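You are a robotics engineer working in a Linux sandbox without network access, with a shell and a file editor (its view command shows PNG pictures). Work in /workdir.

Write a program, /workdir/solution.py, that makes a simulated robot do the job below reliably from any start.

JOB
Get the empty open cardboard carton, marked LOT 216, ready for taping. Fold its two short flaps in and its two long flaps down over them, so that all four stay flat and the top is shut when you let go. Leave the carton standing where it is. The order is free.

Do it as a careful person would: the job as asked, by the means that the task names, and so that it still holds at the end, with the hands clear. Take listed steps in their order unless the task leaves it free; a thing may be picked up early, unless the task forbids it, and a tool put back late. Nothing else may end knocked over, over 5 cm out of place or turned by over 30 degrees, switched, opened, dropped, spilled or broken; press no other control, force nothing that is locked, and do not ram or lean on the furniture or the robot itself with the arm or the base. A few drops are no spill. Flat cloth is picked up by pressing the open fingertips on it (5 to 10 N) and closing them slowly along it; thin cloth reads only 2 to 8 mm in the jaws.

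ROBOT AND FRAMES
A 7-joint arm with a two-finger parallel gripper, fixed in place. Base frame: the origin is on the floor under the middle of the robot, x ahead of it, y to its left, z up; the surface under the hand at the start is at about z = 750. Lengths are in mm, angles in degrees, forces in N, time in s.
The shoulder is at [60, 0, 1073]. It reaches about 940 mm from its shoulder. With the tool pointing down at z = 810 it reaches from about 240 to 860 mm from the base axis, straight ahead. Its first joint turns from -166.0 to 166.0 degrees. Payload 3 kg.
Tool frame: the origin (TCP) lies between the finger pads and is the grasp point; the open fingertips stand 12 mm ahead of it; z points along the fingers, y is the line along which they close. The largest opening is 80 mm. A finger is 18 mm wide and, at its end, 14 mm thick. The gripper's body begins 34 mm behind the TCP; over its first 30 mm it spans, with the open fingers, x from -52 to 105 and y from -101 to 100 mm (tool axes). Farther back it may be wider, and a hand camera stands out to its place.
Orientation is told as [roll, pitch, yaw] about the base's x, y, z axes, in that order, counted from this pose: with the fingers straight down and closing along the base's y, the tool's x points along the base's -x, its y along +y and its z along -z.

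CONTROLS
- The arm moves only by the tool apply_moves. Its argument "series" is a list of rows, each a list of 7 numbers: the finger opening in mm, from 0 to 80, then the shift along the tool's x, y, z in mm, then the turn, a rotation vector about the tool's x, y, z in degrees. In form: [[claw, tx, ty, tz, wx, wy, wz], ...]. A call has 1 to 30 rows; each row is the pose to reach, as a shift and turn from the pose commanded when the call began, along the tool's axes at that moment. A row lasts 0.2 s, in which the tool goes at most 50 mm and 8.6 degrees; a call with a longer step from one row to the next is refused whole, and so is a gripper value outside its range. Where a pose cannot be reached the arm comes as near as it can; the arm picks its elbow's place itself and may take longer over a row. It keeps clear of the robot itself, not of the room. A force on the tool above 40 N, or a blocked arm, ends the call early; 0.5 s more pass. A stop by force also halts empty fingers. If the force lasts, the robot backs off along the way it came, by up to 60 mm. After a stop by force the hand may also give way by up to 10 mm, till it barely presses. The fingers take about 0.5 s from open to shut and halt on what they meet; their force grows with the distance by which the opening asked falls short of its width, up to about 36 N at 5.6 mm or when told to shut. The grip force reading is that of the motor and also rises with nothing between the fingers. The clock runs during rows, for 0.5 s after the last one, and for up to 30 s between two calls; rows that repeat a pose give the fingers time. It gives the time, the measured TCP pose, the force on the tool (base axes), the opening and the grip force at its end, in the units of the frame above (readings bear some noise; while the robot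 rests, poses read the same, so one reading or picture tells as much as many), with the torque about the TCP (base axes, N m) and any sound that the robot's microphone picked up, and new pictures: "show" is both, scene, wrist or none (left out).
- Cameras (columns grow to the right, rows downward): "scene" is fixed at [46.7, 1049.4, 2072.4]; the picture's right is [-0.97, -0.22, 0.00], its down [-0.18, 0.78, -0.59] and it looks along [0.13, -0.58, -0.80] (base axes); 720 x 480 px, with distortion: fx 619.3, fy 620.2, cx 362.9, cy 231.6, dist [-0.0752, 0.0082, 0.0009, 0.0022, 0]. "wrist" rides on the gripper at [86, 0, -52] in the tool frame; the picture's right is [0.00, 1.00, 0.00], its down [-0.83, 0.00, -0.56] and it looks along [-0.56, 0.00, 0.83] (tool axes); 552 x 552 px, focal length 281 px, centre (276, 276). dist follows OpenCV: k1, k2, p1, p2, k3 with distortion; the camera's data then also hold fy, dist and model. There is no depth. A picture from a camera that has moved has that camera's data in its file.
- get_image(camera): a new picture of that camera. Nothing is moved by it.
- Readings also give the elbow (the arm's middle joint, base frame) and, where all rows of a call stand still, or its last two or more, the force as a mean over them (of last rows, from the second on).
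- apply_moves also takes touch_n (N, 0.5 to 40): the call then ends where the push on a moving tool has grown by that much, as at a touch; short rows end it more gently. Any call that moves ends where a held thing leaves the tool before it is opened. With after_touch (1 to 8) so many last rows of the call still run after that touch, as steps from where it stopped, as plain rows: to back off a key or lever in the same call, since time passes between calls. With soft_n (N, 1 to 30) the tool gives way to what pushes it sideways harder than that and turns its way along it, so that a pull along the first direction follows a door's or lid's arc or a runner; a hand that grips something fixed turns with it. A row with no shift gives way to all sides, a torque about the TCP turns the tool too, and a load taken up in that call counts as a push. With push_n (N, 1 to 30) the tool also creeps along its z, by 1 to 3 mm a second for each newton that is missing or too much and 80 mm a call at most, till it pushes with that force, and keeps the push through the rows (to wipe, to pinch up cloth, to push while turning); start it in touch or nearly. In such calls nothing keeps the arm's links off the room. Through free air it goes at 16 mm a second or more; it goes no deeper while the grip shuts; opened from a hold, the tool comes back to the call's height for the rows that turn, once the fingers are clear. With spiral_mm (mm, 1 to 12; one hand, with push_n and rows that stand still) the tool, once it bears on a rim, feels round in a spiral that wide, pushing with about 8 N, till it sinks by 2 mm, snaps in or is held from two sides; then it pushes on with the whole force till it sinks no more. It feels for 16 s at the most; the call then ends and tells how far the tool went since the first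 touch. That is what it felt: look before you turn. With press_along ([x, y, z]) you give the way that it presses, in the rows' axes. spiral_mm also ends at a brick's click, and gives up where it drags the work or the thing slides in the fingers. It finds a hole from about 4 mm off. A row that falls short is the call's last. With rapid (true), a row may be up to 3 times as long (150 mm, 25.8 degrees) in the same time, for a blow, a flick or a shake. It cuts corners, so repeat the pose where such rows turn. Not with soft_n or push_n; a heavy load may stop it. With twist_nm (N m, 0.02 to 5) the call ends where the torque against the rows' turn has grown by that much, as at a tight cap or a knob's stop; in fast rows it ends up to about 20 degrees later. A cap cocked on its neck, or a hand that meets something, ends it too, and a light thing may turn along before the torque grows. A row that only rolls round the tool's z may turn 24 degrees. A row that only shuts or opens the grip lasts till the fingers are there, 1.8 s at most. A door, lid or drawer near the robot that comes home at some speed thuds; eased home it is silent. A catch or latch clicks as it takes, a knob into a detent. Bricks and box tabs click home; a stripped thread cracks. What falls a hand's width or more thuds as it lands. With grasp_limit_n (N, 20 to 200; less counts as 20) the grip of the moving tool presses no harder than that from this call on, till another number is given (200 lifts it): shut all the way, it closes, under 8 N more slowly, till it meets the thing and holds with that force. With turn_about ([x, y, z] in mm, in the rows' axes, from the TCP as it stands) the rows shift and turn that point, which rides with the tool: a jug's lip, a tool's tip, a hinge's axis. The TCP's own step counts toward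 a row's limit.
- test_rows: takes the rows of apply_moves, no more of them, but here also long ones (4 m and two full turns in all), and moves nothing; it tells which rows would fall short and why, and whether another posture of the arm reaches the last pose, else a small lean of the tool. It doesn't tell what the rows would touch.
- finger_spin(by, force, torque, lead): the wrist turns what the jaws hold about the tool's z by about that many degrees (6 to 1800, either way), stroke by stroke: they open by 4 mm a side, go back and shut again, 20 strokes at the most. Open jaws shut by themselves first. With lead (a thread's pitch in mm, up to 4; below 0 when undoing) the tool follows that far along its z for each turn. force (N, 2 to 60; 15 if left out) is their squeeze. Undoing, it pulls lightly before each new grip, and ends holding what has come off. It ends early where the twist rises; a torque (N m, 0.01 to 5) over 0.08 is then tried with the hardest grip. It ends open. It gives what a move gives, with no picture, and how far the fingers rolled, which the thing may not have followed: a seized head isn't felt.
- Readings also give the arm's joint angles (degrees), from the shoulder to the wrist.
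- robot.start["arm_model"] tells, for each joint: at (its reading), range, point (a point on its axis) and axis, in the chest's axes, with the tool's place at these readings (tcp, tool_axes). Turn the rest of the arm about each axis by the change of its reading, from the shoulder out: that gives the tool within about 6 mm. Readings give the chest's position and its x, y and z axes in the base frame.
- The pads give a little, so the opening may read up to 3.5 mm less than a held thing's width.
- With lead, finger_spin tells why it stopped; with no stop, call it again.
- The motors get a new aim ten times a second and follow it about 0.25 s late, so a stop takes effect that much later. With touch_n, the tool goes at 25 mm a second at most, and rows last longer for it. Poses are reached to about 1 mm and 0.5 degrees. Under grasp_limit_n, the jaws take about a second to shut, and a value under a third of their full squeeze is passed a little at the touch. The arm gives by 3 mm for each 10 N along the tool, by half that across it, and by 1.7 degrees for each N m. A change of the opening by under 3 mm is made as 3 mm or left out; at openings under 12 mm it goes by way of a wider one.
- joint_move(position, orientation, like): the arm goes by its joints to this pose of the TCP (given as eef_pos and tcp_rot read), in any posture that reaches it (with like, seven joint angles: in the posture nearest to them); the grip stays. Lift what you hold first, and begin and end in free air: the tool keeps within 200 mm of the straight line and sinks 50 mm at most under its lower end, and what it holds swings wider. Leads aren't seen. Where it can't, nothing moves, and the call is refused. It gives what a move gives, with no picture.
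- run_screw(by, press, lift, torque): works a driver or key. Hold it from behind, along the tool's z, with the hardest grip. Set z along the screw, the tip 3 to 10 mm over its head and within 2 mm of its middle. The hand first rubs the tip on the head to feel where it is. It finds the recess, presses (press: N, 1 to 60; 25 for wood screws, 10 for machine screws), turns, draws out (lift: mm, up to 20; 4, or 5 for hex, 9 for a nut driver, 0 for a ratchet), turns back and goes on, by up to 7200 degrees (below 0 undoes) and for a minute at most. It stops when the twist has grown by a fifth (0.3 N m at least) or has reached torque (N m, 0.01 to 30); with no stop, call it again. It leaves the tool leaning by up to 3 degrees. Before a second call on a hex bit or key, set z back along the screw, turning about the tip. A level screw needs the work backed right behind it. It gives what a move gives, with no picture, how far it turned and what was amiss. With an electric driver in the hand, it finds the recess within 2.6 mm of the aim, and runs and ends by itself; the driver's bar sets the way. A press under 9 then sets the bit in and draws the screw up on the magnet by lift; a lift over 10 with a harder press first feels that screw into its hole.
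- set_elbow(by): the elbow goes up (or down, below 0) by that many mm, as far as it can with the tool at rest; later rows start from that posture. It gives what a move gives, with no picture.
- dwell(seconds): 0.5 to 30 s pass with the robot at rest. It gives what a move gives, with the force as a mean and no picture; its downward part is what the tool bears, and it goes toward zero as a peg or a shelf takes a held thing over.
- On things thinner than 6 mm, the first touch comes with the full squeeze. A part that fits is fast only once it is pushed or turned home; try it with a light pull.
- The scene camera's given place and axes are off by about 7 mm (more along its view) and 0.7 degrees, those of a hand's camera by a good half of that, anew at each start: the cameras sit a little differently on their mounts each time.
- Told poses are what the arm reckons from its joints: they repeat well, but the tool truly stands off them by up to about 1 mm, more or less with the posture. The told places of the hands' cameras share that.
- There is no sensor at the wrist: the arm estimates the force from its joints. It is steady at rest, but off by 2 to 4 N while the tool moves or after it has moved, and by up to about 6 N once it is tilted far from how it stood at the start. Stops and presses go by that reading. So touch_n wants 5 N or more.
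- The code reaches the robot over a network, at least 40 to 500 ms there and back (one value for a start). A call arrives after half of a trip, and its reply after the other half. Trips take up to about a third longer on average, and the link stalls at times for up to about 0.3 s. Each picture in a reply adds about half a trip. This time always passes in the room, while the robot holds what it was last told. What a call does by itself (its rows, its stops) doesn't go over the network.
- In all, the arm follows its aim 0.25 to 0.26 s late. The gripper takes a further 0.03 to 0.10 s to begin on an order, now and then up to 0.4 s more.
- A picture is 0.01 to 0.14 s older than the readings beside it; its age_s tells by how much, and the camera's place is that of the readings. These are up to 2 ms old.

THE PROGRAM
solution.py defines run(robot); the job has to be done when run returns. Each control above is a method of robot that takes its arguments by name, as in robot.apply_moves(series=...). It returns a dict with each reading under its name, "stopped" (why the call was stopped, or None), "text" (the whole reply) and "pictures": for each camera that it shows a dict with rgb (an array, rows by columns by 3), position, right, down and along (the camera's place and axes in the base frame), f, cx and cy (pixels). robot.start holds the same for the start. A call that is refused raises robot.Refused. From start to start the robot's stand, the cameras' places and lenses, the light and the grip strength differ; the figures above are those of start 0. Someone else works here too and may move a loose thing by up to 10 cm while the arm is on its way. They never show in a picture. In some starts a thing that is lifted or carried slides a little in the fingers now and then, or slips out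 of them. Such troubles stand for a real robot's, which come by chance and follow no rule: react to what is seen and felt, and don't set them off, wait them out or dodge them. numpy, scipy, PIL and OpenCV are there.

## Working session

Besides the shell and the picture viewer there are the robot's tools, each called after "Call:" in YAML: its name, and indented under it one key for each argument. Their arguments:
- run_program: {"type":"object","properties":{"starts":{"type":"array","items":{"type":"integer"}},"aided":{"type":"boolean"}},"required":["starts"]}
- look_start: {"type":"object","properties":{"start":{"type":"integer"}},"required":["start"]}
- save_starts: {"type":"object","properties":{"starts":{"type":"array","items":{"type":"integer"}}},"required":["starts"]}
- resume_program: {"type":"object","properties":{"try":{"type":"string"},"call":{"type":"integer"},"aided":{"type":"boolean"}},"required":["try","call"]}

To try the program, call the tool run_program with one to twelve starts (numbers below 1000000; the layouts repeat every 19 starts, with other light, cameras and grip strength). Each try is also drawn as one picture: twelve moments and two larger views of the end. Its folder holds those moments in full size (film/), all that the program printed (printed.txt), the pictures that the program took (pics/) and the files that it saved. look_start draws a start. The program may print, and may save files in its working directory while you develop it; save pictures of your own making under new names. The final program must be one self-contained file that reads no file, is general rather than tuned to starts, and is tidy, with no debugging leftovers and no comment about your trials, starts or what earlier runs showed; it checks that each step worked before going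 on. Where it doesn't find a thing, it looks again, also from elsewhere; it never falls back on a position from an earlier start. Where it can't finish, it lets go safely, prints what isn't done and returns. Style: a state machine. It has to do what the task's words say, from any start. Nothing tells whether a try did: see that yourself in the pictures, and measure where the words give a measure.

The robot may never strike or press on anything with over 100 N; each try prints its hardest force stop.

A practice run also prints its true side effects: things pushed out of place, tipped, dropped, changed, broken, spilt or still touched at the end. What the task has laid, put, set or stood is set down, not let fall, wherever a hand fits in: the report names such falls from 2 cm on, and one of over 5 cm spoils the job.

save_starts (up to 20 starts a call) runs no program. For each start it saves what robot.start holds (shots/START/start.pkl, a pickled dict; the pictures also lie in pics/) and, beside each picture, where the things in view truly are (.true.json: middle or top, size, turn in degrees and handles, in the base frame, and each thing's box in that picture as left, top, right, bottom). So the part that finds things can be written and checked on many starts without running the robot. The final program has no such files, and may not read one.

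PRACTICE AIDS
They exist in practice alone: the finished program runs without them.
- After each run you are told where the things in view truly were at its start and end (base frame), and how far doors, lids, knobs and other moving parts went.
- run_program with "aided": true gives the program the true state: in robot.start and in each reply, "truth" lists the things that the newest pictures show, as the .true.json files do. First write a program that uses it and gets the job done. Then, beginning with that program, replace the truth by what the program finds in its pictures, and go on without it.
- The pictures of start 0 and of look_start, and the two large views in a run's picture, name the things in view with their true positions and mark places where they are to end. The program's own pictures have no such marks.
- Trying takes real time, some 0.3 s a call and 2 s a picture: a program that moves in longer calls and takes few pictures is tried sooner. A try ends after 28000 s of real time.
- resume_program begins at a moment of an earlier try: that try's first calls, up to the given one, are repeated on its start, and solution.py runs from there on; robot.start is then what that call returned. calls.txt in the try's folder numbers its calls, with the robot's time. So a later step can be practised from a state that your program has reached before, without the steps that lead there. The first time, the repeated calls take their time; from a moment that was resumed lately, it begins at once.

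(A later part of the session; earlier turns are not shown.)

Call:
run_program:
  starts: [1900,1901,1902,1903,1904,1905,1906,1907,1908,1909]

```text
start 1900: the program ran to its end; ended at 168 s after 68 calls; force stops 0; side effects: none; picture: runs/010_start1900/film.png
truly, at the start (base frame, mm): short carton flap middle [117.0, 618.0, 1044.0], turned to 120.1 degrees (shut 0.0, open 120.0); short carton flap middle [491.0, 244.0, 1044.0], turned to 120.1 degrees (shut 0.0, open 120.0); long carton flap middle [199.0, 327.0, 1049.0], turned to 120.1 degrees (shut 0.0, open 120.0); long carton flap middle [409.0, 536.0, 1049.0], turned to 120.1 degrees (shut 0.0, open 120.0); empty carton middle [304.0, 431.0, 874.0], turned -45.0 degrees
truly, at the end (base frame, mm): long carton flap middle [262.0, 390.0, 998.0], turned to -0.2 degrees (shut 0.0, open 120.0); long carton flap middle [346.0, 474.0, 998.0], turned to -0.2 degrees (shut 0.0, open 120.0)
truly, parts that move: short carton flap turns from 0 (shut) to 120 (open) degrees: 120.1 at the start, -0.8 to 120.3 on the way, -0.8 at the end; short carton flap turns from 0 (shut) to 120 (open) degrees: 120.1 at the start, -0.6 to 120.1 on the way, -0.6 at the end; long carton flap turns from 0 (shut) to 120 (open) degrees: 120.1 at the start, -0.2 to 120.6 on the way, -0.2 at the end; long carton flap turns from 0 (shut) to 120 (open) degrees: 120.1 at the start, -0.2 to 120.4 on the way, -0.2 at the end
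The carton is shut: all four flaps lie flat.

start 1901: the program ran to its end; ended at 159 s after 68 calls; force stops 0; side effects: none; picture: runs/010_start1901/film.png
truly, at the start (base frame, mm): short carton flap middle [153.0, 583.0, 1044.0], turned to 120.1 degrees (shut 0.0, open 120.0); short carton flap middle [526.0, 209.0, 1044.0], turned to 120.1 degrees (shut 0.0, open 120.0); long carton flap middle [235.0, 291.0, 1049.0], turned to 120.1 degrees (shut 0.0, open 120.0); long carton flap middle [444.0, 501.0, 1049.0], turned to 120.1 degrees (shut 0.0, open 120.0)
truly, at the end (base frame, mm): long carton flap middle [297.0, 354.0, 998.0], turned to -0.2 degrees (shut 0.0, open 120.0); long carton flap middle [381.0, 438.0, 998.0], turned to -0.2 degrees (shut 0.0, open 120.0)
truly, parts that move: short carton flap turns from 0 (shut) to 120 (open) degrees: 120.1 at the start, -0.3 to 120.2 on the way, -0.3 at the end; short carton flap turns from 0 (shut) to 120 (open) degrees: 120.1 at the start, -0.3 to 120.1 on the way, -0.3 at the end; long carton flap turns from 0 (shut) to 120 (open) degrees: 120.1 at the start, -0.2 to 120.6 on the way, -0.2 at the end; long carton flap turns from 0 (shut) to 120 (open) degrees: 120.1 at the start, -0.2 to 120.4 on the way, -0.2 at the end; pressure roller turns from 0 (shut) to 360 (open) degrees: 0 at the start, 0 to 0 on the way, 0 at the end; tape hub turns from 0 (shut) to 360 (open) degrees: 0 at the start, 0 to 0 on the way, 0 at the end; tape brake turns from 0 (shut) to 7 (open) degrees: -0 at the start, -0 to -0 on the way, -0 at the end
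The carton is shut: all four flaps lie flat.

start 1902: the program ran to its end; ended at 170 s after 68 calls; force stops 0; side effects: none; picture: runs/010_start1902/film.png
truly, at the start (base frame, mm): short carton flap middle [188.0, 618.0, 1044.0], turned to 120.1 degrees (shut 0.0, open 120.0); short carton flap middle [562.0, 244.0, 1044.0], turned to 120.1 degrees (shut 0.0, open 120.0); long carton flap middle [270.0, 327.0, 1049.0], turned to 120.1 degrees (shut 0.0, open 120.0); long carton flap middle [480.0, 536.0, 1049.0], turned to 120.1 degrees (shut 0.0, open 120.0)
truly, at the end (base frame, mm): long carton flap middle [333.0, 389.0, 998.0], turned to -0.2 degrees (shut 0.0, open 120.0); long carton flap middle [417.0, 473.0, 998.0], turned to -0.2 degrees (shut 0.0, open 120.0)
truly, parts that move: short carton flap turns from 0 (shut) to 120 (open) degrees: 120.1 at the start, -0.6 to 120.3 on the way, -0.6 at the end; short carton flap turns from 0 (shut) to 120 (open) degrees: 120.1 at the start, -0.5 to 120.1 on the way, -0.5 at the end; long carton flap turns from 0 (shut) to 120 (open) degrees: 120.1 at the start, -0.2 to 120.6 on the way, -0.2 at the end; long carton flap turns from 0 (shut) to 120 (open) degrees: 120.1 at the start, -0.2 to 120.4 on the way, -0.2 at the end; pressure roller turns from 0 (shut) to 360 (open) degrees: 0 at the start, 0 to 0 on the way, 0 at the end; tape hub turns from 0 (shut) to 360 (open) degrees: 0 at the start, 0 to 0 on the way, 0 at the end; tape brake turns from 0 (shut) to 7 (open) degrees: -0 at the start, -0 to -0 on the way, -0 at the end
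The carton is shut: all four flaps lie flat.

start 1903: the program ran to its end; ended at 164 s after 68 calls; force stops 0; side effects: none; picture: runs/010_start1903/film.png
truly, at the start (base frame, mm): short carton flap middle [117.0, 618.0, 1044.0], turned to 120.1 degrees (shut 0.0, open 120.0); short carton flap middle [491.0, 244.0, 1044.0], turned to 120.1 degrees (shut 0.0, open 120.0); long carton flap middle [199.0, 327.0, 1049.0], turned to 120.1 degrees (shut 0.0, open 120.0); long carton flap middle [409.0, 536.0, 1049.0], turned to 120.1 degrees (shut 0.0, open 120.0)
truly, at the end (base frame, mm): long carton flap middle [262.0, 389.0, 998.0], turned to -0.2 degrees (shut 0.0, open 120.0); long carton flap middle [346.0, 473.0, 998.0], turned to -0.2 degrees (shut 0.0, open 120.0)
truly, parts that move: short carton flap turns from 0 (shut) to 120 (open) degrees: 120.1 at the start, -0.4 to 120.2 on the way, -0.4 at the end; short carton flap turns from 0 (shut) to 120 (open) degrees: 120.1 at the start, -0.4 to 120.1 on the way, -0.4 at the end; long carton flap turns from 0 (shut) to 120 (open) degrees: 120.1 at the start, -0.2 to 120.6 on the way, -0.2 at the end; long carton flap turns from 0 (shut) to 120 (open) degrees: 120.1 at the start, -0.2 to 120.4 on the way, -0.2 at the end; pressure roller turns from 0 (shut) to 360 (open) degrees: 0 at the start, 0 to 0 on the way, 0 at the end; short carton flap turns from 0 (shut) to 120 (open) degrees: -0.4 at the start, -0.4 to -0.4 on the way, -0.4 at the end
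The carton is shut: all four flaps lie flat.

start 1904: the program ran to its end; ended at 163 s after 69 calls; force stops 0; side effects: none; picture: runs/010_start1904/film.png
truly, at the start (base frame, mm): short carton flap middle [153.0, 583.0, 1044.0], turned to 120.1 degrees (shut 0.0, open 120.0); short carton flap middle [526.0, 209.0, 1044.0], turned to 120.1 degrees (shut 0.0, open 120.0); long carton flap middle [235.0, 291.0, 1049.0], turned to 120.1 degrees (shut 0.0, open 120.0); long carton flap middle [444.0, 501.0, 1049.0], turned to 120.1 degrees (shut 0.0, open 120.0)
truly, at the end (base frame, mm): long carton flap middle [297.0, 354.0, 998.0], turned to -0.2 degrees (shut 0.0, open 120.0); long carton flap middle [381.0, 438.0, 998.0], turned to -0.2 degrees (shut 0.0, open 120.0)
truly, parts that move: short carton flap turns from 0 (shut) to 120 (open) degrees: 120.1 at the start, -0.4 to 120.2 on the way, -0.4 at the end; short carton flap turns from 0 (shut) to 120 (open) degrees: 120.1 at the start, -0.5 to 120.1 on the way, -0.5 at the end; long carton flap turns from 0 (shut) to 120 (open) degrees: 120.1 at the start, -0.2 to 120.6 on the way, -0.2 at the end; long carton flap turns from 0 (shut) to 120 (open) degrees: 120.1 at the start, -0.2 to 120.4 on the way, -0.2 at the end; pressure roller turns from 0 (shut) to 360 (open) degrees: 0 at the start, 0 to 0 on the way, 0 at the end; tape hub turns from 0 (shut) to 360 (open) degrees: 0 at the start, 0 to 0 on the way, 0 at the end; tape brake turns from 0 (shut) to 7 (open) degrees: -0 at the start, -0 to -0 on the way, -0 at the end; short carton flap turns from 0 (shut) to 120 (open) degrees: -0.5 at the start, -0.5 to -0.5 on the way, -0.5 at the end
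The carton is shut: all four flaps lie flat.

start 1905: the program ran to its end; ended at 158 s after 68 calls; force stops 0; side effects: none; picture: runs/010_start1905/film.png
truly, at the start (base frame, mm): short carton flap middle [188.0, 618.0, 1044.0], turned to 120.1 degrees (shut 0.0, open 120.0); short carton flap middle [562.0, 244.0, 1044.0], turned to 120.1 degrees (shut 0.0, open 120.0); long carton flap middle [270.0, 327.0, 1049.0], turned to 120.1 degrees (shut 0.0, open 120.0); long carton flap middle [480.0, 536.0, 1049.0], turned to 120.1 degrees (shut 0.0, open 120.0)
truly, at the end (base frame, mm): long carton flap middle [333.0, 389.0, 998.0], turned to -0.2 degrees (shut 0.0, open 120.0); long carton flap middle [417.0, 473.0, 998.0], turned to -0.2 degrees (shut 0.0, open 120.0)
truly, parts that move: short carton flap turns from 0 (shut) to 120 (open) degrees: 120.1 at the start, 120.1 to 120.1 on the way, 120.1 at the end; short carton flap turns from 0 (shut) to 120 (open) degrees: 120.1 at the start, -0.6 to 120.1 on the way, -0.6 at the end; long carton flap turns from 0 (shut) to 120 (open) degrees: 120.1 at the start, -0.2 to 120.6 on the way, -0.2 at the end; long carton flap turns from 0 (shut) to 120 (open) degrees: 120.1 at the start, -0.2 to 120.4 on the way, -0.2 at the end; short carton flap turns from 0 (shut) to 120 (open) degrees: 120.1 at the start, -0.4 to 120.3 on the way, -0.4 at the end; pressure roller turns from 0 (shut) to 360 (open) degrees: 0 at the start, 0 to 0 on the way, 0 at the end; tape hub turns from 0 (shut) to 360 (open) degrees: 0 at the start, 0 to 0 on the way, 0 at the end; tape brake turns from 0 (shut) to 7 (open) degrees: -0 at the start, -0 to -0 on the way, -0 at the end
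The carton is shut: all four flaps lie flat.

start 1906: the program ran to its end; ended at 158 s after 68 calls; force stops 0; side effects: none; picture: runs/010_start1906/film.png
truly, at the start (base frame, mm): short carton flap middle [117.0, 618.0, 1044.0], turned to 120.1 degrees (shut 0.0, open 120.0); short carton flap middle [491.0, 244.0, 1044.0], turned to 120.1 degrees (shut 0.0, open 120.0); long carton flap middle [199.0, 327.0, 1049.0], turned to 120.1 degrees (shut 0.0, open 120.0); long carton flap middle [409.0, 536.0, 1049.0], turned to 120.1 degrees (shut 0.0, open 120.0)
truly, at the end (base frame, mm): long carton flap middle [262.0, 389.0, 998.0], turned to -0.2 degrees (shut 0.0, open 120.0); long carton flap middle [346.0, 473.0, 998.0], turned to -0.2 degrees (shut 0.0, open 120.0)
truly, parts that move: short carton flap turns from 0 (shut) to 120 (open) degrees: 120.1 at the start, -0.4 to 120.2 on the way, -0.4 at the end; short carton flap turns from 0 (shut) to 120 (open) degrees: 120.1 at the start, -0.4 to 120.1 on the way, -0.4 at the end; long carton flap turns from 0 (shut) to 120 (open) degrees: 120.1 at the start, -0.2 to 120.6 on the way, -0.2 at the end; long carton flap turns from 0 (shut) to 120 (open) degrees: 120.1 at the start, -0.2 to 120.4 on the way, -0.2 at the end; pressure roller turns from 0 (shut) to 360 (open) degrees: 0 at the start, 0 to 0 on the way, 0 at the end; tape hub turns from 0 (shut) to 360 (open) degrees: 0 at the start, 0 to 0 on the way, 0 at the end; tape brake turns from 0 (shut) to 7 (open) degrees: -0 at the start, -0 to -0 on the way, -0 at the end; short carton flap turns from 0 (shut) to 120 (open) degrees: 0.1 at the start, 0 to 0.1 on the way, 0 at the end
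The carton is shut: all four flaps lie flat.

start 1907: the program ran to its end; ended at 162 s after 69 calls; force stops 0; side effects: none; picture: runs/010_start1907/film.png
truly, at the start (base frame, mm): short carton flap middle [152.0, 583.0, 1044.0], turned to 120.1 degrees (shut 0.0, open 120.0); short carton flap middle [526.0, 209.0, 1044.0], turned to 120.1 degrees (shut 0.0, open 120.0); long carton flap middle [235.0, 291.0, 1049.0], turned to 120.1 degrees (shut 0.0, open 120.0); long carton flap middle [444.0, 501.0, 1049.0], turned to 120.1 degrees (shut 0.0, open 120.0)
truly, at the end (base frame, mm): long carton flap middle [297.0, 354.0, 998.0], turned to -0.2 degrees (shut 0.0, open 120.0); long carton flap middle [381.0, 438.0, 998.0], turned to -0.2 degrees (shut 0.0, open 120.0)
truly, parts that move: short carton flap turns from 0 (shut) to 120 (open) degrees: 120.1 at the start, -0.4 to 120.2 on the way, -0.4 at the end; short carton flap turns from 0 (shut) to 120 (open) degrees: 120.1 at the start, -0.5 to 120.1 on the way, -0.5 at the end; long carton flap turns from 0 (shut) to 120 (open) degrees: 120.1 at the start, -0.2 to 120.6 on the way, -0.2 at the end; long carton flap turns from 0 (shut) to 120 (open) degrees: 120.1 at the start, -0.2 to 120.4 on the way, -0.2 at the end
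The carton is shut: all four flaps lie flat.

start 1908: the program ran to its end; ended at 159 s after 68 calls; force stops 0; side effects: none; picture: runs/010_start1908/film.png
truly, at the start (base frame, mm): short carton flap middle [188.0, 618.0, 1044.0], turned to 120.1 degrees (shut 0.0, open 120.0); short carton flap middle [562.0, 244.0, 1044.0], turned to 120.1 degrees (shut 0.0, open 120.0); long carton flap middle [270.0, 327.0, 1049.0], turned to 120.1 degrees (shut 0.0, open 120.0); long carton flap middle [480.0, 536.0, 1049.0], turned to 120.1 degrees (shut 0.0, open 120.0)
truly, at the end (base frame, mm): long carton flap middle [333.0, 389.0, 998.0], turned to -0.2 degrees (shut 0.0, open 120.0); long carton flap middle [417.0, 473.0, 998.0], turned to -0.2 degrees (shut 0.0, open 120.0)
truly, parts that move: short carton flap turns from 0 (shut) to 120 (open) degrees: 120.1 at the start, 120.1 to 120.1 on the way, 120.1 at the end; short carton flap turns from 0 (shut) to 120 (open) degrees: 120.1 at the start, -0.5 to 120.1 on the way, -0.5 at the end; long carton flap turns from 0 (shut) to 120 (open) degrees: 120.1 at the start, -0.2 to 120.6 on the way, -0.2 at the end; long carton flap turns from 0 (shut) to 120 (open) degrees: 120.1 at the start, -0.2 to 120.4 on the way, -0.2 at the end; short carton flap turns from 0 (shut) to 120 (open) degrees: 120.1 at the start, -0.4 to 120.2 on the way, -0.4 at the end
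The carton is shut: all four flaps lie flat.

start 1909: the program ran to its end; ended at 168 s after 69 calls; force stops 0; side effects: none; picture: runs/010_start1909/film.png
truly, at the start (base frame, mm): short carton flap middle [188.0, 618.0, 1044.0], turned to 120.1 degrees (shut 0.0, open 120.0); short carton flap middle [562.0, 245.0, 1044.0], turned to 120.1 degrees (shut 0.0, open 120.0); long carton flap middle [270.0, 327.0, 1049.0], turned to 120.1 degrees (shut 0.0, open 120.0); long carton flap middle [479.0, 536.0, 1049.0], turned to 120.1 degrees (shut 0.0, open 120.0)
truly, at the end (base frame, mm): long carton flap middle [333.0, 389.0, 998.0], turned to -0.2 degrees (shut 0.0, open 120.0); long carton flap middle [417.0, 474.0, 998.0], turned to -0.2 degrees (shut 0.0, open 120.0)
truly, parts that move: short carton flap turns from 0 (shut) to 120 (open) degrees: 120.1 at the start, -0.5 to 120.2 on the way, -0.5 at the end; short carton flap turns from 0 (shut) to 120 (open) degrees: 120.1 at the start, -0.8 to 120.1 on the way, -0.8 at the end; long carton flap turns from 0 (shut) to 120 (open) degrees: 120.1 at the start, -0.2 to 120.6 on the way, -0.2 at the end; long carton flap turns from 0 (shut) to 120 (open) degrees: 120.1 at the start, -0.2 to 120.4 on the way, -0.2 at the end; pressure roller turns from 0 (shut) to 360 (open) degrees: 0 at the start, 0 to 0 on the way, 0 at the end; tape hub turns from 0 (shut) to 360 (open) degrees: 0 at the start, 0 to 0 on the way, 0 at the end; tape brake turns from 0 (shut) to 7 (open) degrees: -0 at the start, -0 to -0 on the way, -0 at the end
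The carton is shut: all four flaps lie flat.
```

View /workdir/runs/010_start1905/film.png

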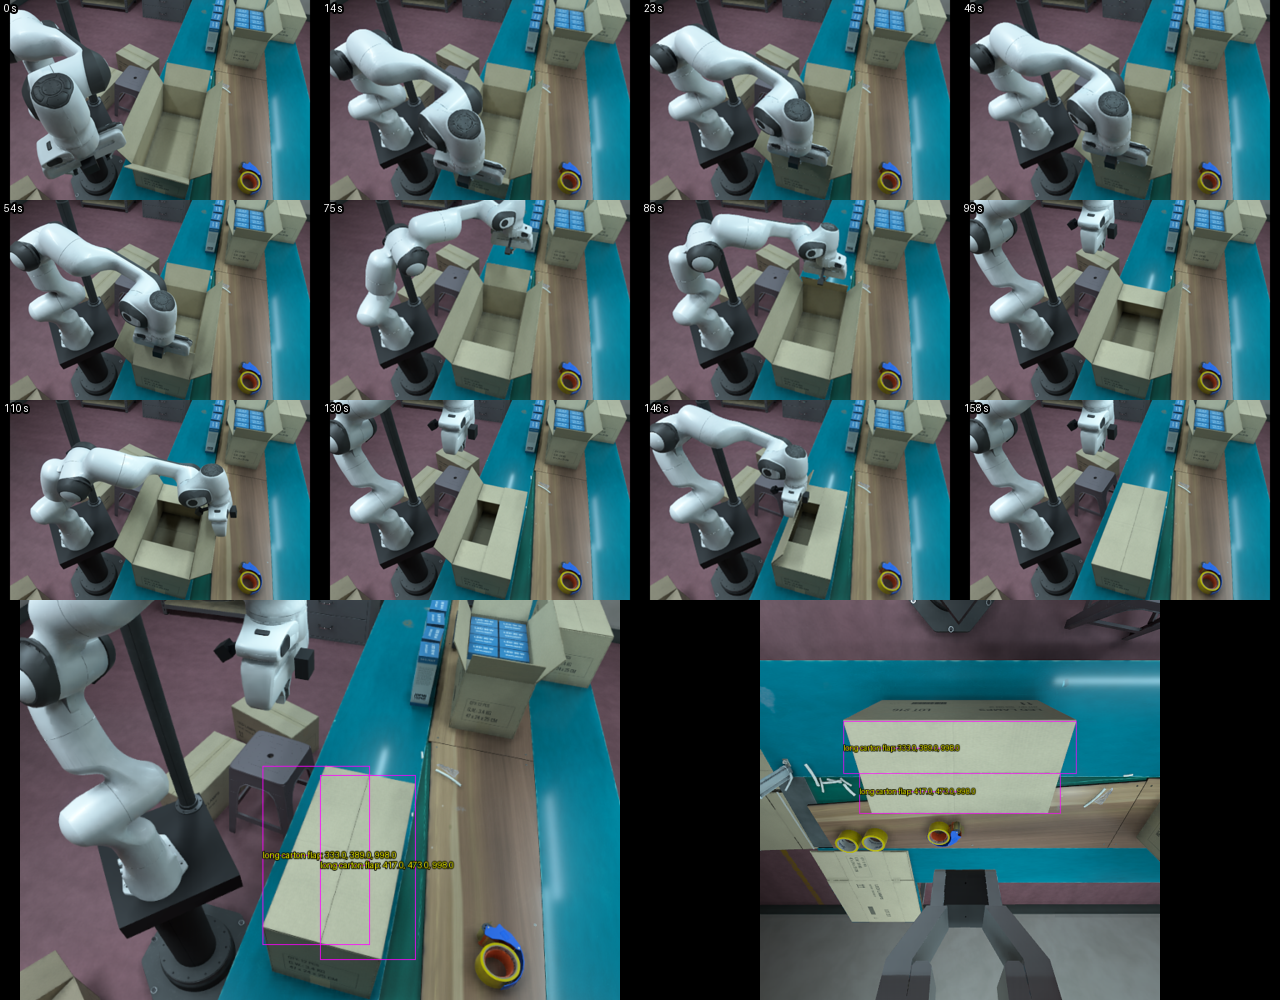

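View /workdir/runs/010_start1908/film.png

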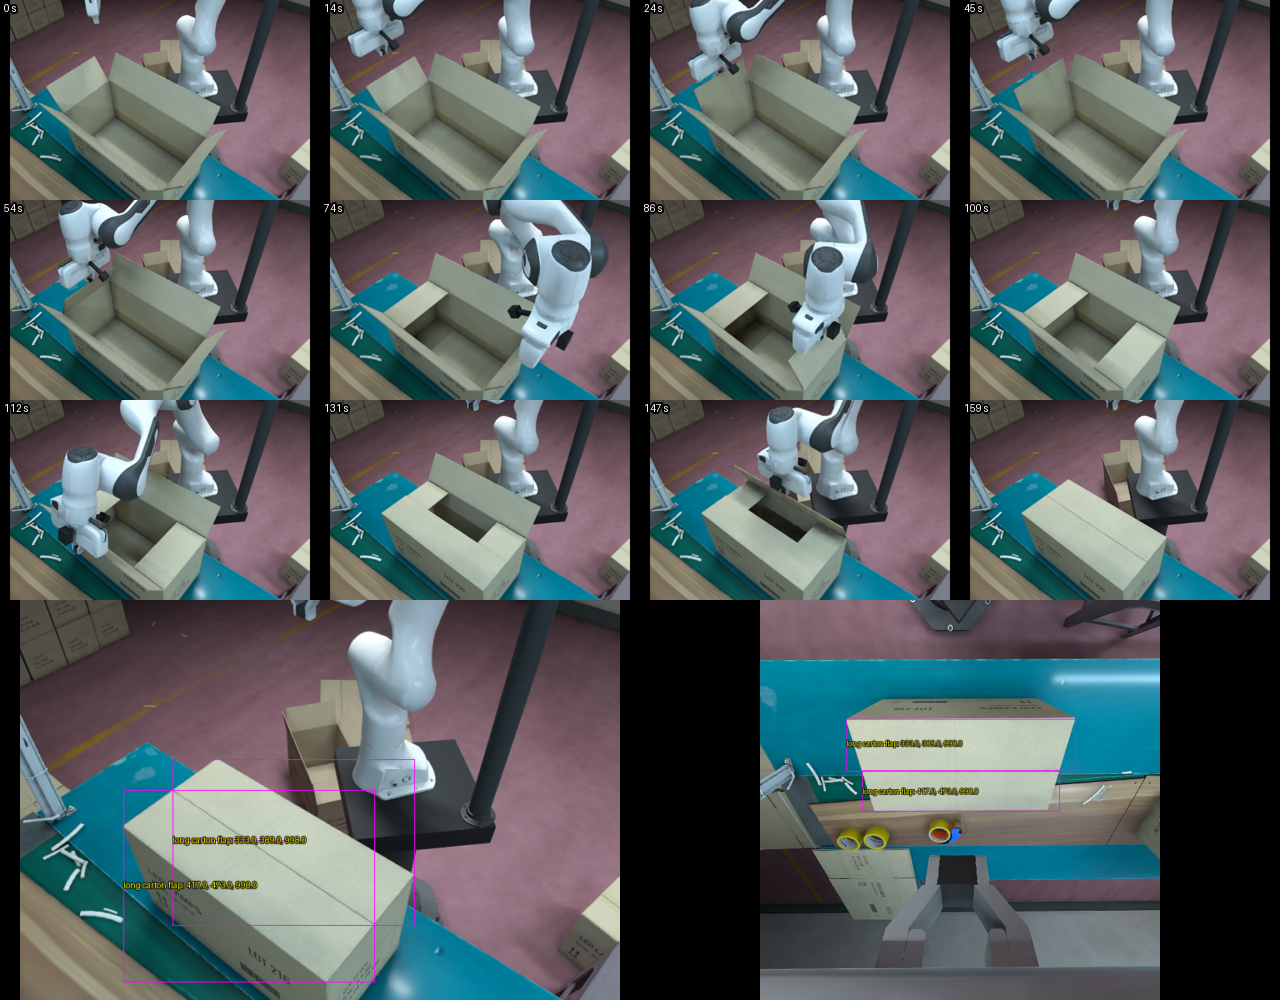

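Call:
run_program:
  starts: [1910,1911,1912,1913,1914,1915,1916,1917,1918]

```text
start 1910: the program ran to its end; ended at 165 s after 69 calls; force stops 0; side effects: none; picture: runs/011_start1910/film.png
truly, at the start (base frame, mm): short carton flap middle [188.0, 618.0, 1044.0], turned to 120.1 degrees (shut 0.0, open 120.0); short carton flap middle [562.0, 244.0, 1044.0], turned to 120.1 degrees (shut 0.0, open 120.0); long carton flap middle [270.0, 327.0, 1049.0], turned to 120.1 degrees (shut 0.0, open 120.0); long carton flap middle [480.0, 536.0, 1049.0], turned to 120.1 degrees (shut 0.0, open 120.0)
truly, at the end (base frame, mm): long carton flap middle [333.0, 389.0, 998.0], turned to -0.2 degrees (shut 0.0, open 120.0); long carton flap middle [417.0, 473.0, 998.0], turned to -0.2 degrees (shut 0.0, open 120.0)
truly, parts that move: short carton flap turns from 0 (shut) to 120 (open) degrees: 120.1 at the start, -0.4 to 120.3 on the way, -0.4 at the end; short carton flap turns from 0 (shut) to 120 (open) degrees: 120.1 at the start, -0.5 to 120.1 on the way, -0.5 at the end; long carton flap turns from 0 (shut) to 120 (open) degrees: 120.1 at the start, -0.2 to 120.6 on the way, -0.2 at the end; long carton flap turns from 0 (shut) to 120 (open) degrees: 120.1 at the start, -0.2 to 120.4 on the way, -0.2 at the end; pressure roller turns from 0 (shut) to 360 (open) degrees: 0 at the start, 0 to 0 on the way, 0 at the end; tape hub turns from 0 (shut) to 360 (open) degrees: 0 at the start, 0 to 0 on the way, 0 at the end; tape brake turns from 0 (shut) to 7 (open) degrees: -0 at the start, -0 to -0 on the way, -0 at the end
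The carton is shut: all four flaps lie flat.

start 1911: the program ran to its end; ended at 164 s after 68 calls; force stops 0; side effects: none; picture: runs/011_start1911/film.png
truly, at the start (base frame, mm): short carton flap middle [188.0, 618.0, 1044.0], turned to 120.1 degrees (shut 0.0, open 120.0); short carton flap middle [562.0, 244.0, 1044.0], turned to 120.1 degrees (shut 0.0, open 120.0); long carton flap middle [270.0, 327.0, 1049.0], turned to 120.1 degrees (shut 0.0, open 120.0); long carton flap middle [480.0, 536.0, 1049.0], turned to 120.1 degrees (shut 0.0, open 120.0)
truly, at the end (base frame, mm): long carton flap middle [333.0, 390.0, 998.0], turned to -0.2 degrees (shut 0.0, open 120.0); long carton flap middle [417.0, 474.0, 998.0], turned to -0.2 degrees (shut 0.0, open 120.0)
truly, parts that move: short carton flap turns from 0 (shut) to 120 (open) degrees: 120.1 at the start, -0.4 to 120.3 on the way, -0.4 at the end; short carton flap turns from 0 (shut) to 120 (open) degrees: 120.1 at the start, -0.6 to 120.1 on the way, -0.6 at the end; long carton flap turns from 0 (shut) to 120 (open) degrees: 120.1 at the start, -0.2 to 120.6 on the way, -0.2 at the end; long carton flap turns from 0 (shut) to 120 (open) degrees: 120.1 at the start, -0.2 to 120.4 on the way, -0.2 at the end; pressure roller turns from 0 (shut) to 360 (open) degrees: 0 at the start, 0 to 0 on the way, 0 at the end; tape hub turns from 0 (shut) to 360 (open) degrees: 0 at the start, 0 to 0 on the way, 0 at the end; tape brake turns from 0 (shut) to 7 (open) degrees: -0 at the start, -0 to -0 on the way, -0 at the end
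The carton is shut: all four flaps lie flat.

start 1912: the program ran to its end; ended at 167 s after 69 calls; force stops 0; side effects: none; picture: runs/011_start1912/film.png
truly, at the start (base frame, mm): short carton flap middle [188.0, 618.0, 1044.0], turned to 120.1 degrees (shut 0.0, open 120.0); short carton flap middle [562.0, 244.0, 1044.0], turned to 120.1 degrees (shut 0.0, open 120.0); long carton flap middle [270.0, 327.0, 1049.0], turned to 120.1 degrees (shut 0.0, open 120.0); long carton flap middle [480.0, 536.0, 1049.0], turned to 120.1 degrees (shut 0.0, open 120.0)
truly, at the end (base frame, mm): long carton flap middle [333.0, 389.0, 998.0], turned to -0.2 degrees (shut 0.0, open 120.0); long carton flap middle [417.0, 473.0, 998.0], turned to -0.2 degrees (shut 0.0, open 120.0)
truly, parts that move: short carton flap turns from 0 (shut) to 120 (open) degrees: 120.1 at the start, -0.5 to 120.2 on the way, -0.5 at the end; short carton flap turns from 0 (shut) to 120 (open) degrees: 120.1 at the start, -0.4 to 120.1 on the way, -0.4 at the end; long carton flap turns from 0 (shut) to 120 (open) degrees: 120.1 at the start, -0.2 to 120.6 on the way, -0.2 at the end; long carton flap turns from 0 (shut) to 120 (open) degrees: 120.1 at the start, -0.2 to 120.4 on the way, -0.2 at the end; tape hub turns from 0 (shut) to 360 (open) degrees: 0 at the start, 0 to 0 on the way, 0 at the end; tape brake turns from 0 (shut) to 7 (open) degrees: -0 at the start, -0 to -0 on the way, -0 at the end; pressure roller turns from 0 (shut) to 360 (open) degrees: 0 at the start, 0 to 0 on the way, 0 at the end; short carton flap turns from 0 (shut) to 120 (open) degrees: -0.5 at the start, -0.5 to -0.5 on the way, -0.5 at the end
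The carton is shut: all four flaps lie flat.

start 1913: the program ran to its end; ended at 165 s after 69 calls; force stops 0; side effects: none; picture: runs/011_start1913/film.png
truly, at the start (base frame, mm): short carton flap middle [188.0, 618.0, 1044.0], turned to 120.1 degrees (shut 0.0, open 120.0); short carton flap middle [562.0, 244.0, 1044.0], turned to 120.1 degrees (shut 0.0, open 120.0); long carton flap middle [270.0, 327.0, 1049.0], turned to 120.1 degrees (shut 0.0, open 120.0); long carton flap middle [480.0, 536.0, 1049.0], turned to 120.1 degrees (shut 0.0, open 120.0); empty carton middle [375.0, 431.0, 874.0], turned -45.0 degrees
truly, at the end (base frame, mm): long carton flap middle [333.0, 389.0, 998.0], turned to -0.2 degrees (shut 0.0, open 120.0); long carton flap middle [417.0, 473.0, 998.0], turned to -0.2 degrees (shut 0.0, open 120.0)
truly, parts that move: short carton flap turns from 0 (shut) to 120 (open) degrees: 120.1 at the start, -0.4 to 120.2 on the way, -0.4 at the end; short carton flap turns from 0 (shut) to 120 (open) degrees: 120.1 at the start, -0.7 to 120.1 on the way, -0.7 at the end; long carton flap turns from 0 (shut) to 120 (open) degrees: 120.1 at the start, -0.2 to 120.6 on the way, -0.2 at the end; long carton flap turns from 0 (shut) to 120 (open) degrees: 120.1 at the start, -0.2 to 120.4 on the way, -0.2 at the end
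The carton is shut: all four flaps lie flat.

start 1914: the program ran to its end; ended at 162 s after 68 calls; force stops 0; side effects: none; picture: runs/011_start1914/film.png
truly, at the start (base frame, mm): short carton flap middle [188.0, 618.0, 1044.0], turned to 120.1 degrees (shut 0.0, open 120.0); short carton flap middle [562.0, 244.0, 1044.0], turned to 120.1 degrees (shut 0.0, open 120.0); long carton flap middle [270.0, 327.0, 1049.0], turned to 120.1 degrees (shut 0.0, open 120.0); long carton flap middle [480.0, 536.0, 1049.0], turned to 120.1 degrees (shut 0.0, open 120.0); empty carton middle [375.0, 431.0, 874.0], turned -45.0 degrees
truly, at the end (base frame, mm): long carton flap middle [333.0, 389.0, 998.0], turned to -0.2 degrees (shut 0.0, open 120.0); long carton flap middle [417.0, 473.0, 998.0], turned to -0.2 degrees (shut 0.0, open 120.0)
truly, parts that move: short carton flap turns from 0 (shut) to 120 (open) degrees: 120.1 at the start, 120.1 to 120.2 on the way, 120.2 at the end; short carton flap turns from 0 (shut) to 120 (open) degrees: 120.1 at the start, -0.6 to 120.1 on the way, -0.6 at the end; long carton flap turns from 0 (shut) to 120 (open) degrees: 120.1 at the start, -0.2 to 120.6 on the way, -0.2 at the end; long carton flap turns from 0 (shut) to 120 (open) degrees: 120.1 at the start, -0.2 to 120.4 on the way, -0.2 at the end; short carton flap turns from 0 (shut) to 120 (open) degrees: 62.6 at the start, -0.4 to 62.6 on the way, -0.4 at the end; pressure roller turns from 0 (shut) to 360 (open) degrees: 0 at the start, 0 to 0 on the way, 0 at the end
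The carton is shut: all four flaps lie flat.

start 1915: the program ran to its end; ended at 166 s after 69 calls; force stops 0; side effects: none; picture: runs/011_start1915/film.png
truly, at the start (base frame, mm): short carton flap middle [188.0, 618.0, 1044.0], turned to 120.1 degrees (shut 0.0, open 120.0); short carton flap middle [562.0, 245.0, 1044.0], turned to 120.1 degrees (shut 0.0, open 120.0); long carton flap middle [270.0, 327.0, 1049.0], turned to 120.1 degrees (shut 0.0, open 120.0); long carton flap middle [479.0, 536.0, 1049.0], turned to 120.1 degrees (shut 0.0, open 120.0)
truly, at the end (base frame, mm): long carton flap middle [333.0, 389.0, 998.0], turned to -0.2 degrees (shut 0.0, open 120.0); long carton flap middle [417.0, 474.0, 998.0], turned to -0.2 degrees (shut 0.0, open 120.0)
truly, parts that move: short carton flap turns from 0 (shut) to 120 (open) degrees: 120.1 at the start, -0.5 to 120.2 on the way, -0.5 at the end; short carton flap turns from 0 (shut) to 120 (open) degrees: 120.1 at the start, -0.4 to 120.1 on the way, -0.4 at the end; long carton flap turns from 0 (shut) to 120 (open) degrees: 120.1 at the start, -0.2 to 120.6 on the way, -0.2 at the end; long carton flap turns from 0 (shut) to 120 (open) degrees: 120.1 at the start, -0.2 to 120.4 on the way, -0.2 at the end; pressure roller turns from 0 (shut) to 360 (open) degrees: 0 at the start, 0 to 0 on the way, 0 at the end; tape hub turns from 0 (shut) to 360 (open) degrees: 0 at the start, 0 to 0 on the way, 0 at the end; tape brake turns from 0 (shut) to 7 (open) degrees: -0 at the start, -0 to -0 on the way, -0 at the end
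The carton is shut: all four flaps lie flat.

start 1916: the program ran to its end; ended at 170 s after 67 calls; force stops 0; side effects: none; picture: runs/011_start1916/film.png
truly, at the start (base frame, mm): short carton flap middle [188.0, 618.0, 1044.0], turned to 120.1 degrees (shut 0.0, open 120.0); short carton flap middle [562.0, 244.0, 1044.0], turned to 120.1 degrees (shut 0.0, open 120.0); long carton flap middle [270.0, 327.0, 1049.0], turned to 120.1 degrees (shut 0.0, open 120.0); long carton flap middle [480.0, 536.0, 1049.0], turned to 120.1 degrees (shut 0.0, open 120.0); empty carton middle [375.0, 431.0, 874.0], turned -45.0 degrees
truly, at the end (base frame, mm): long carton flap middle [333.0, 389.0, 998.0], turned to -0.2 degrees (shut 0.0, open 120.0); long carton flap middle [417.0, 473.0, 998.0], turned to -0.2 degrees (shut 0.0, open 120.0)
truly, parts that move: short carton flap turns from 0 (shut) to 120 (open) degrees: 120.1 at the start, -0.4 to 120.2 on the way, -0.4 at the end; short carton flap turns from 0 (shut) to 120 (open) degrees: 120.1 at the start, -1 to 120.1 on the way, -1 at the end; long carton flap turns from 0 (shut) to 120 (open) degrees: 120.1 at the start, -0.2 to 120.6 on the way, -0.2 at the end; long carton flap turns from 0 (shut) to 120 (open) degrees: 120.1 at the start, -0.2 to 120.4 on the way, -0.2 at the end; pressure roller turns from 0 (shut) to 360 (open) degrees: 0 at the start, 0 to 0 on the way, 0 at the end
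The carton is shut: all four flaps lie flat.

start 1917: the program ran to its end; ended at 158 s after 68 calls; force stops 0; side effects: none; picture: runs/011_start1917/film.png
truly, at the start (base frame, mm): short carton flap middle [188.0, 618.0, 1044.0], turned to 120.1 degrees (shut 0.0, open 120.0); short carton flap middle [562.0, 244.0, 1044.0], turned to 120.1 degrees (shut 0.0, open 120.0); long carton flap middle [270.0, 327.0, 1049.0], turned to 120.1 degrees (shut 0.0, open 120.0); long carton flap middle [480.0, 536.0, 1049.0], turned to 120.1 degrees (shut 0.0, open 120.0)
truly, at the end (base frame, mm): long carton flap middle [333.0, 389.0, 998.0], turned to -0.2 degrees (shut 0.0, open 120.0); long carton flap middle [417.0, 473.0, 998.0], turned to -0.2 degrees (shut 0.0, open 120.0)
truly, parts that move: short carton flap turns from 0 (shut) to 120 (open) degrees: 120.1 at the start, -0.2 to 120.2 on the way, -0.2 at the end; short carton flap turns from 0 (shut) to 120 (open) degrees: 120.1 at the start, -0.7 to 120.1 on the way, -0.7 at the end; long carton flap turns from 0 (shut) to 120 (open) degrees: 120.1 at the start, -0.2 to 120.6 on the way, -0.2 at the end; long carton flap turns from 0 (shut) to 120 (open) degrees: 120.1 at the start, -0.2 to 120.4 on the way, -0.2 at the end; short carton flap turns from 0 (shut) to 120 (open) degrees: -0.4 at the start, -0.5 to -0.4 on the way, -0.5 at the end
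The carton is shut: all four flaps lie flat.

start 1918: the program ran to its end; ended at 177 s after 68 calls; force stops 0; side effects: none; picture: runs/011_start1918/film.png
truly, at the start (base frame, mm): short carton flap middle [188.0, 618.0, 1044.0], turned to 120.1 degrees (shut 0.0, open 120.0); short carton flap middle [562.0, 244.0, 1044.0], turned to 120.1 degrees (shut 0.0, open 120.0); long carton flap middle [270.0, 327.0, 1049.0], turned to 120.1 degrees (shut 0.0, open 120.0); long carton flap middle [480.0, 536.0, 1049.0], turned to 120.1 degrees (shut 0.0, open 120.0)
truly, at the end (base frame, mm): long carton flap middle [333.0, 389.0, 998.0], turned to -0.2 degrees (shut 0.0, open 120.0); long carton flap middle [417.0, 473.0, 998.0], turned to -0.2 degrees (shut 0.0, open 120.0)
truly, parts that move: short carton flap turns from 0 (shut) to 120 (open) degrees: 120.1 at the start, -0.4 to 120.3 on the way, -0.4 at the end; short carton flap turns from 0 (shut) to 120 (open) degrees: 120.1 at the start, -1.2 to 120.1 on the way, -1.2 at the end; long carton flap turns from 0 (shut) to 120 (open) degrees: 120.1 at the start, -0.2 to 120.6 on the way, -0.2 at the end; long carton flap turns from 0 (shut) to 120 (open) degrees: 120.1 at the start, -0.2 to 120.4 on the way, -0.2 at the end; pressure roller turns from 0 (shut) to 360 (open) degrees: 0 at the start, 0 to 0 on the way, 0 at the end; tape hub turns from 0 (shut) to 360 (open) degrees: 0 at the start, 0 to 0 on the way, 0 at the end; tape brake turns from 0 (shut) to 7 (open) degrees: -0 at the start, -0 to -0 on the way, -0 at the end
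The carton is shut: all four flaps lie flat.
```

```bash
cd /workdir && python - <<'EOF'
import glob
from PIL import Image, ImageDraw
ds=sorted(glob.glob('runs/01[01]_start*'))
W,H=200,130
sheet=Image.new('RGB',(W*2*4,H*5))
for i,d in enumerate(ds):
    w=sorted(glob.glob(d+'/pics/*_wrist.png'))
    for j,p in enumerate((w[-3],w[-1])):
        im=Image.open(p).crop((76,80,476,340)).resize((W,H))
        ImageDraw.Draw(im).text((3,3),d[-4:],fill='yellow')
        sheet.paste(im,((i%4)*2*W+j*W,(i//4)*H))
sheet.save('dev/sheet.png')
EOF
md5sum solution.py runs/011_start1918/solution.py runs/010_start1900/solution.py; sed -n 1,62p solution.py
```

```text
5857373cc5ef6378988537dc82954c5a  solution.py
5857373cc5ef6378988537dc82954c5a  runs/011_start1918/solution.py
5857373cc5ef6378988537dc82954c5a  runs/010_start1900/solution.py
"""Shut the open carton: short flaps in, long flaps down over them.

The carton's place and the angle of each flap come from fitting its outline to
the edges in the pictures; the height of its rim is felt. The shut fingers push
each flap round its crease. A short flap has no stop under it and jams the long
ones while it stands proud, so it is brought exactly level with the rim.

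Lengths are in mm and angles in degrees. A flap at 0 lies flat, at 90 it stands
upright. A carton pose is (x, y, z, yaw) of the middle of its opening.
"""
from collections import namedtuple
from enum import Enum, auto

import cv2
import numpy as np
from scipy.ndimage import map_coordinates
from scipy.optimize import minimize
from scipy.spatial.distance import cdist
from scipy.spatial.transform import Rotation

UP = np.array([0.0, 0.0, 1.0])

# The carton (47 x 24 x 25 cm), measured between the middles of its card.
LENGTH, WIDTH, HEIGHT, CARD = 470.0, 237.0, 244.0, 4.0
Flap = namedtuple("Flap", "name out offset span length lift")
FLAPS = (
    Flap("first short flap", np.array([1.0, 0, 0]), LENGTH / 2, WIDTH - 2 * CARD, 116.0, 0.0),
    Flap("second short flap", np.array([-1.0, 0, 0]), LENGTH / 2, WIDTH - 2 * CARD, 116.0, 0.0),
    Flap("first long flap", np.array([0, 1.0, 0]), WIDTH / 2, LENGTH, 118.0, CARD),
    Flap("second long flap", np.array([0, -1.0, 0]), WIDTH / 2, LENGTH, 118.0, CARD),
)
SHORT, LONG = (0, 1), (2, 3)
OPEN_ANGLES = (120.0, 105.0, 90.0, 140.0)   # guesses for flaps that have not been measured yet
STANDS_FROM = 85.0      # a flap seen at this angle or more stands up
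PROUD_FROM = 5.0        # a flap seen above this angle is not flat yet
SAGS_FROM = -10.0       # a flap seen below this angle hangs into the carton

# Seeing.
BENCH_Z = 750.0         # rough height of the bench, where the search starts
SEARCH_RADIUS = 850.0   # round the shoulder
GOOD_MATCH = 0.55       # share of the outline that has to lie on edges
FAIR_MATCH = 0.42       # the same with the arm in the way, or a flap not measured yet
EDGE_CONTRAST = 0.02    # slope of log brightness per pixel that counts as half an edge
SHIFT_LIMIT = 12.0      # the carton has moved if its corners are off by more
RECENTRE_FROM = 40.0    # found this far off, it is looked at again from its new place

# The hand.
FINGERS_DOWN = np.diag([-1.0, 1.0, -1.0])
TIP_AHEAD = 12.0        # fingertips ahead of the TCP
FINGER_HALF = 9.0       # half the width of a finger
UPRIGHT_REACH = 660.0   # farther from the shoulder's axis than this, the hand leans out
OVERLAP = 20.0          # the fingers bear on a flap this far from its free edge
GAP = 26.0              # they come down this far beside it
CLEAR_HEIGHT = 155.0    # over the rim; clears upright flaps
VIEW_HEIGHT = 380.0     # over the rim; the hand camera sees the whole carton
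VIEW_BACK = 130.0       # from the carton's middle toward the robot
LOOKOUTS = (0.0, 45.0, 90.0, -45.0, -90.0)  # bearings from the shoulder
TOUCH_N, GUARD_N = 5.0, 12.0
FEEL_RANGE = 22.0       # how far the rim may be from where it was seen
MAX_ATTEMPTS = 6        # approaches to each flap
MAX_STEPS = 120
```

View /workdir/dev/sheet.png

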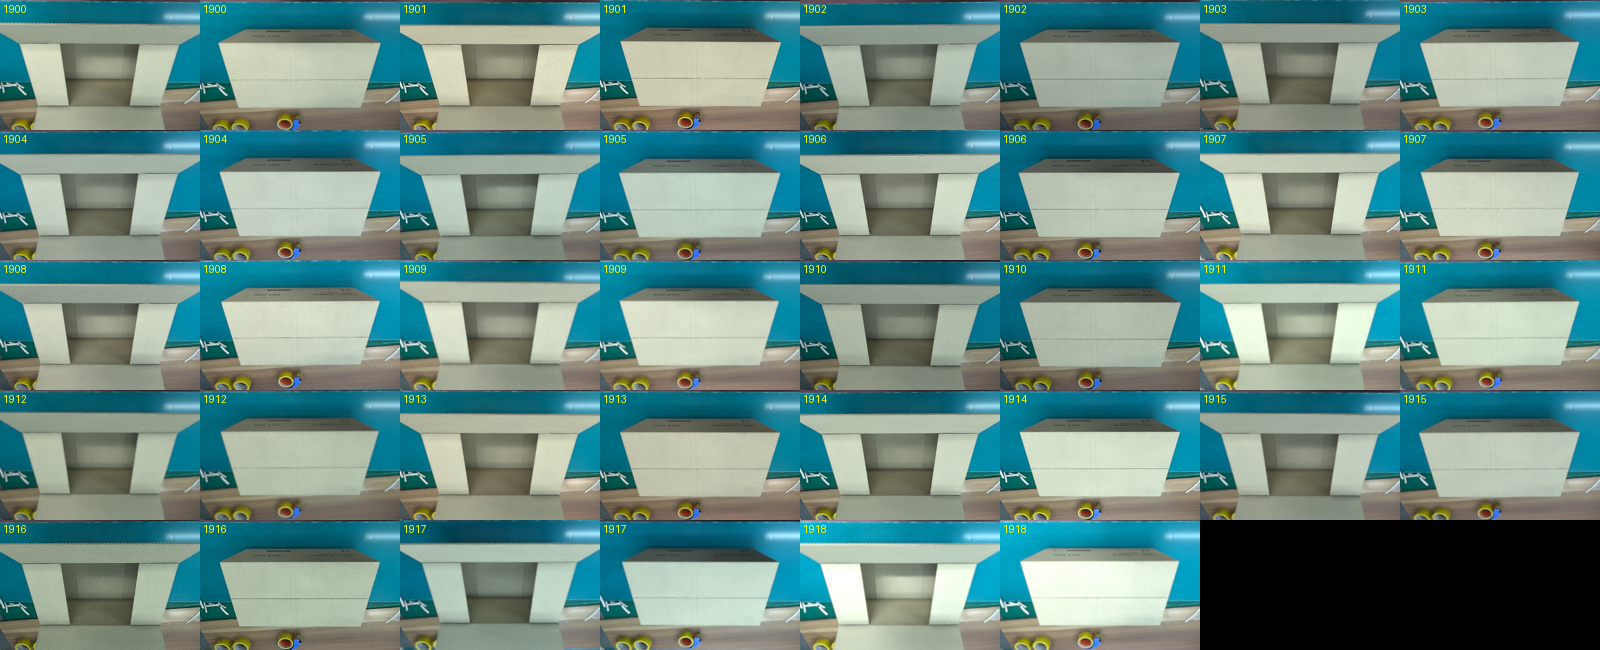

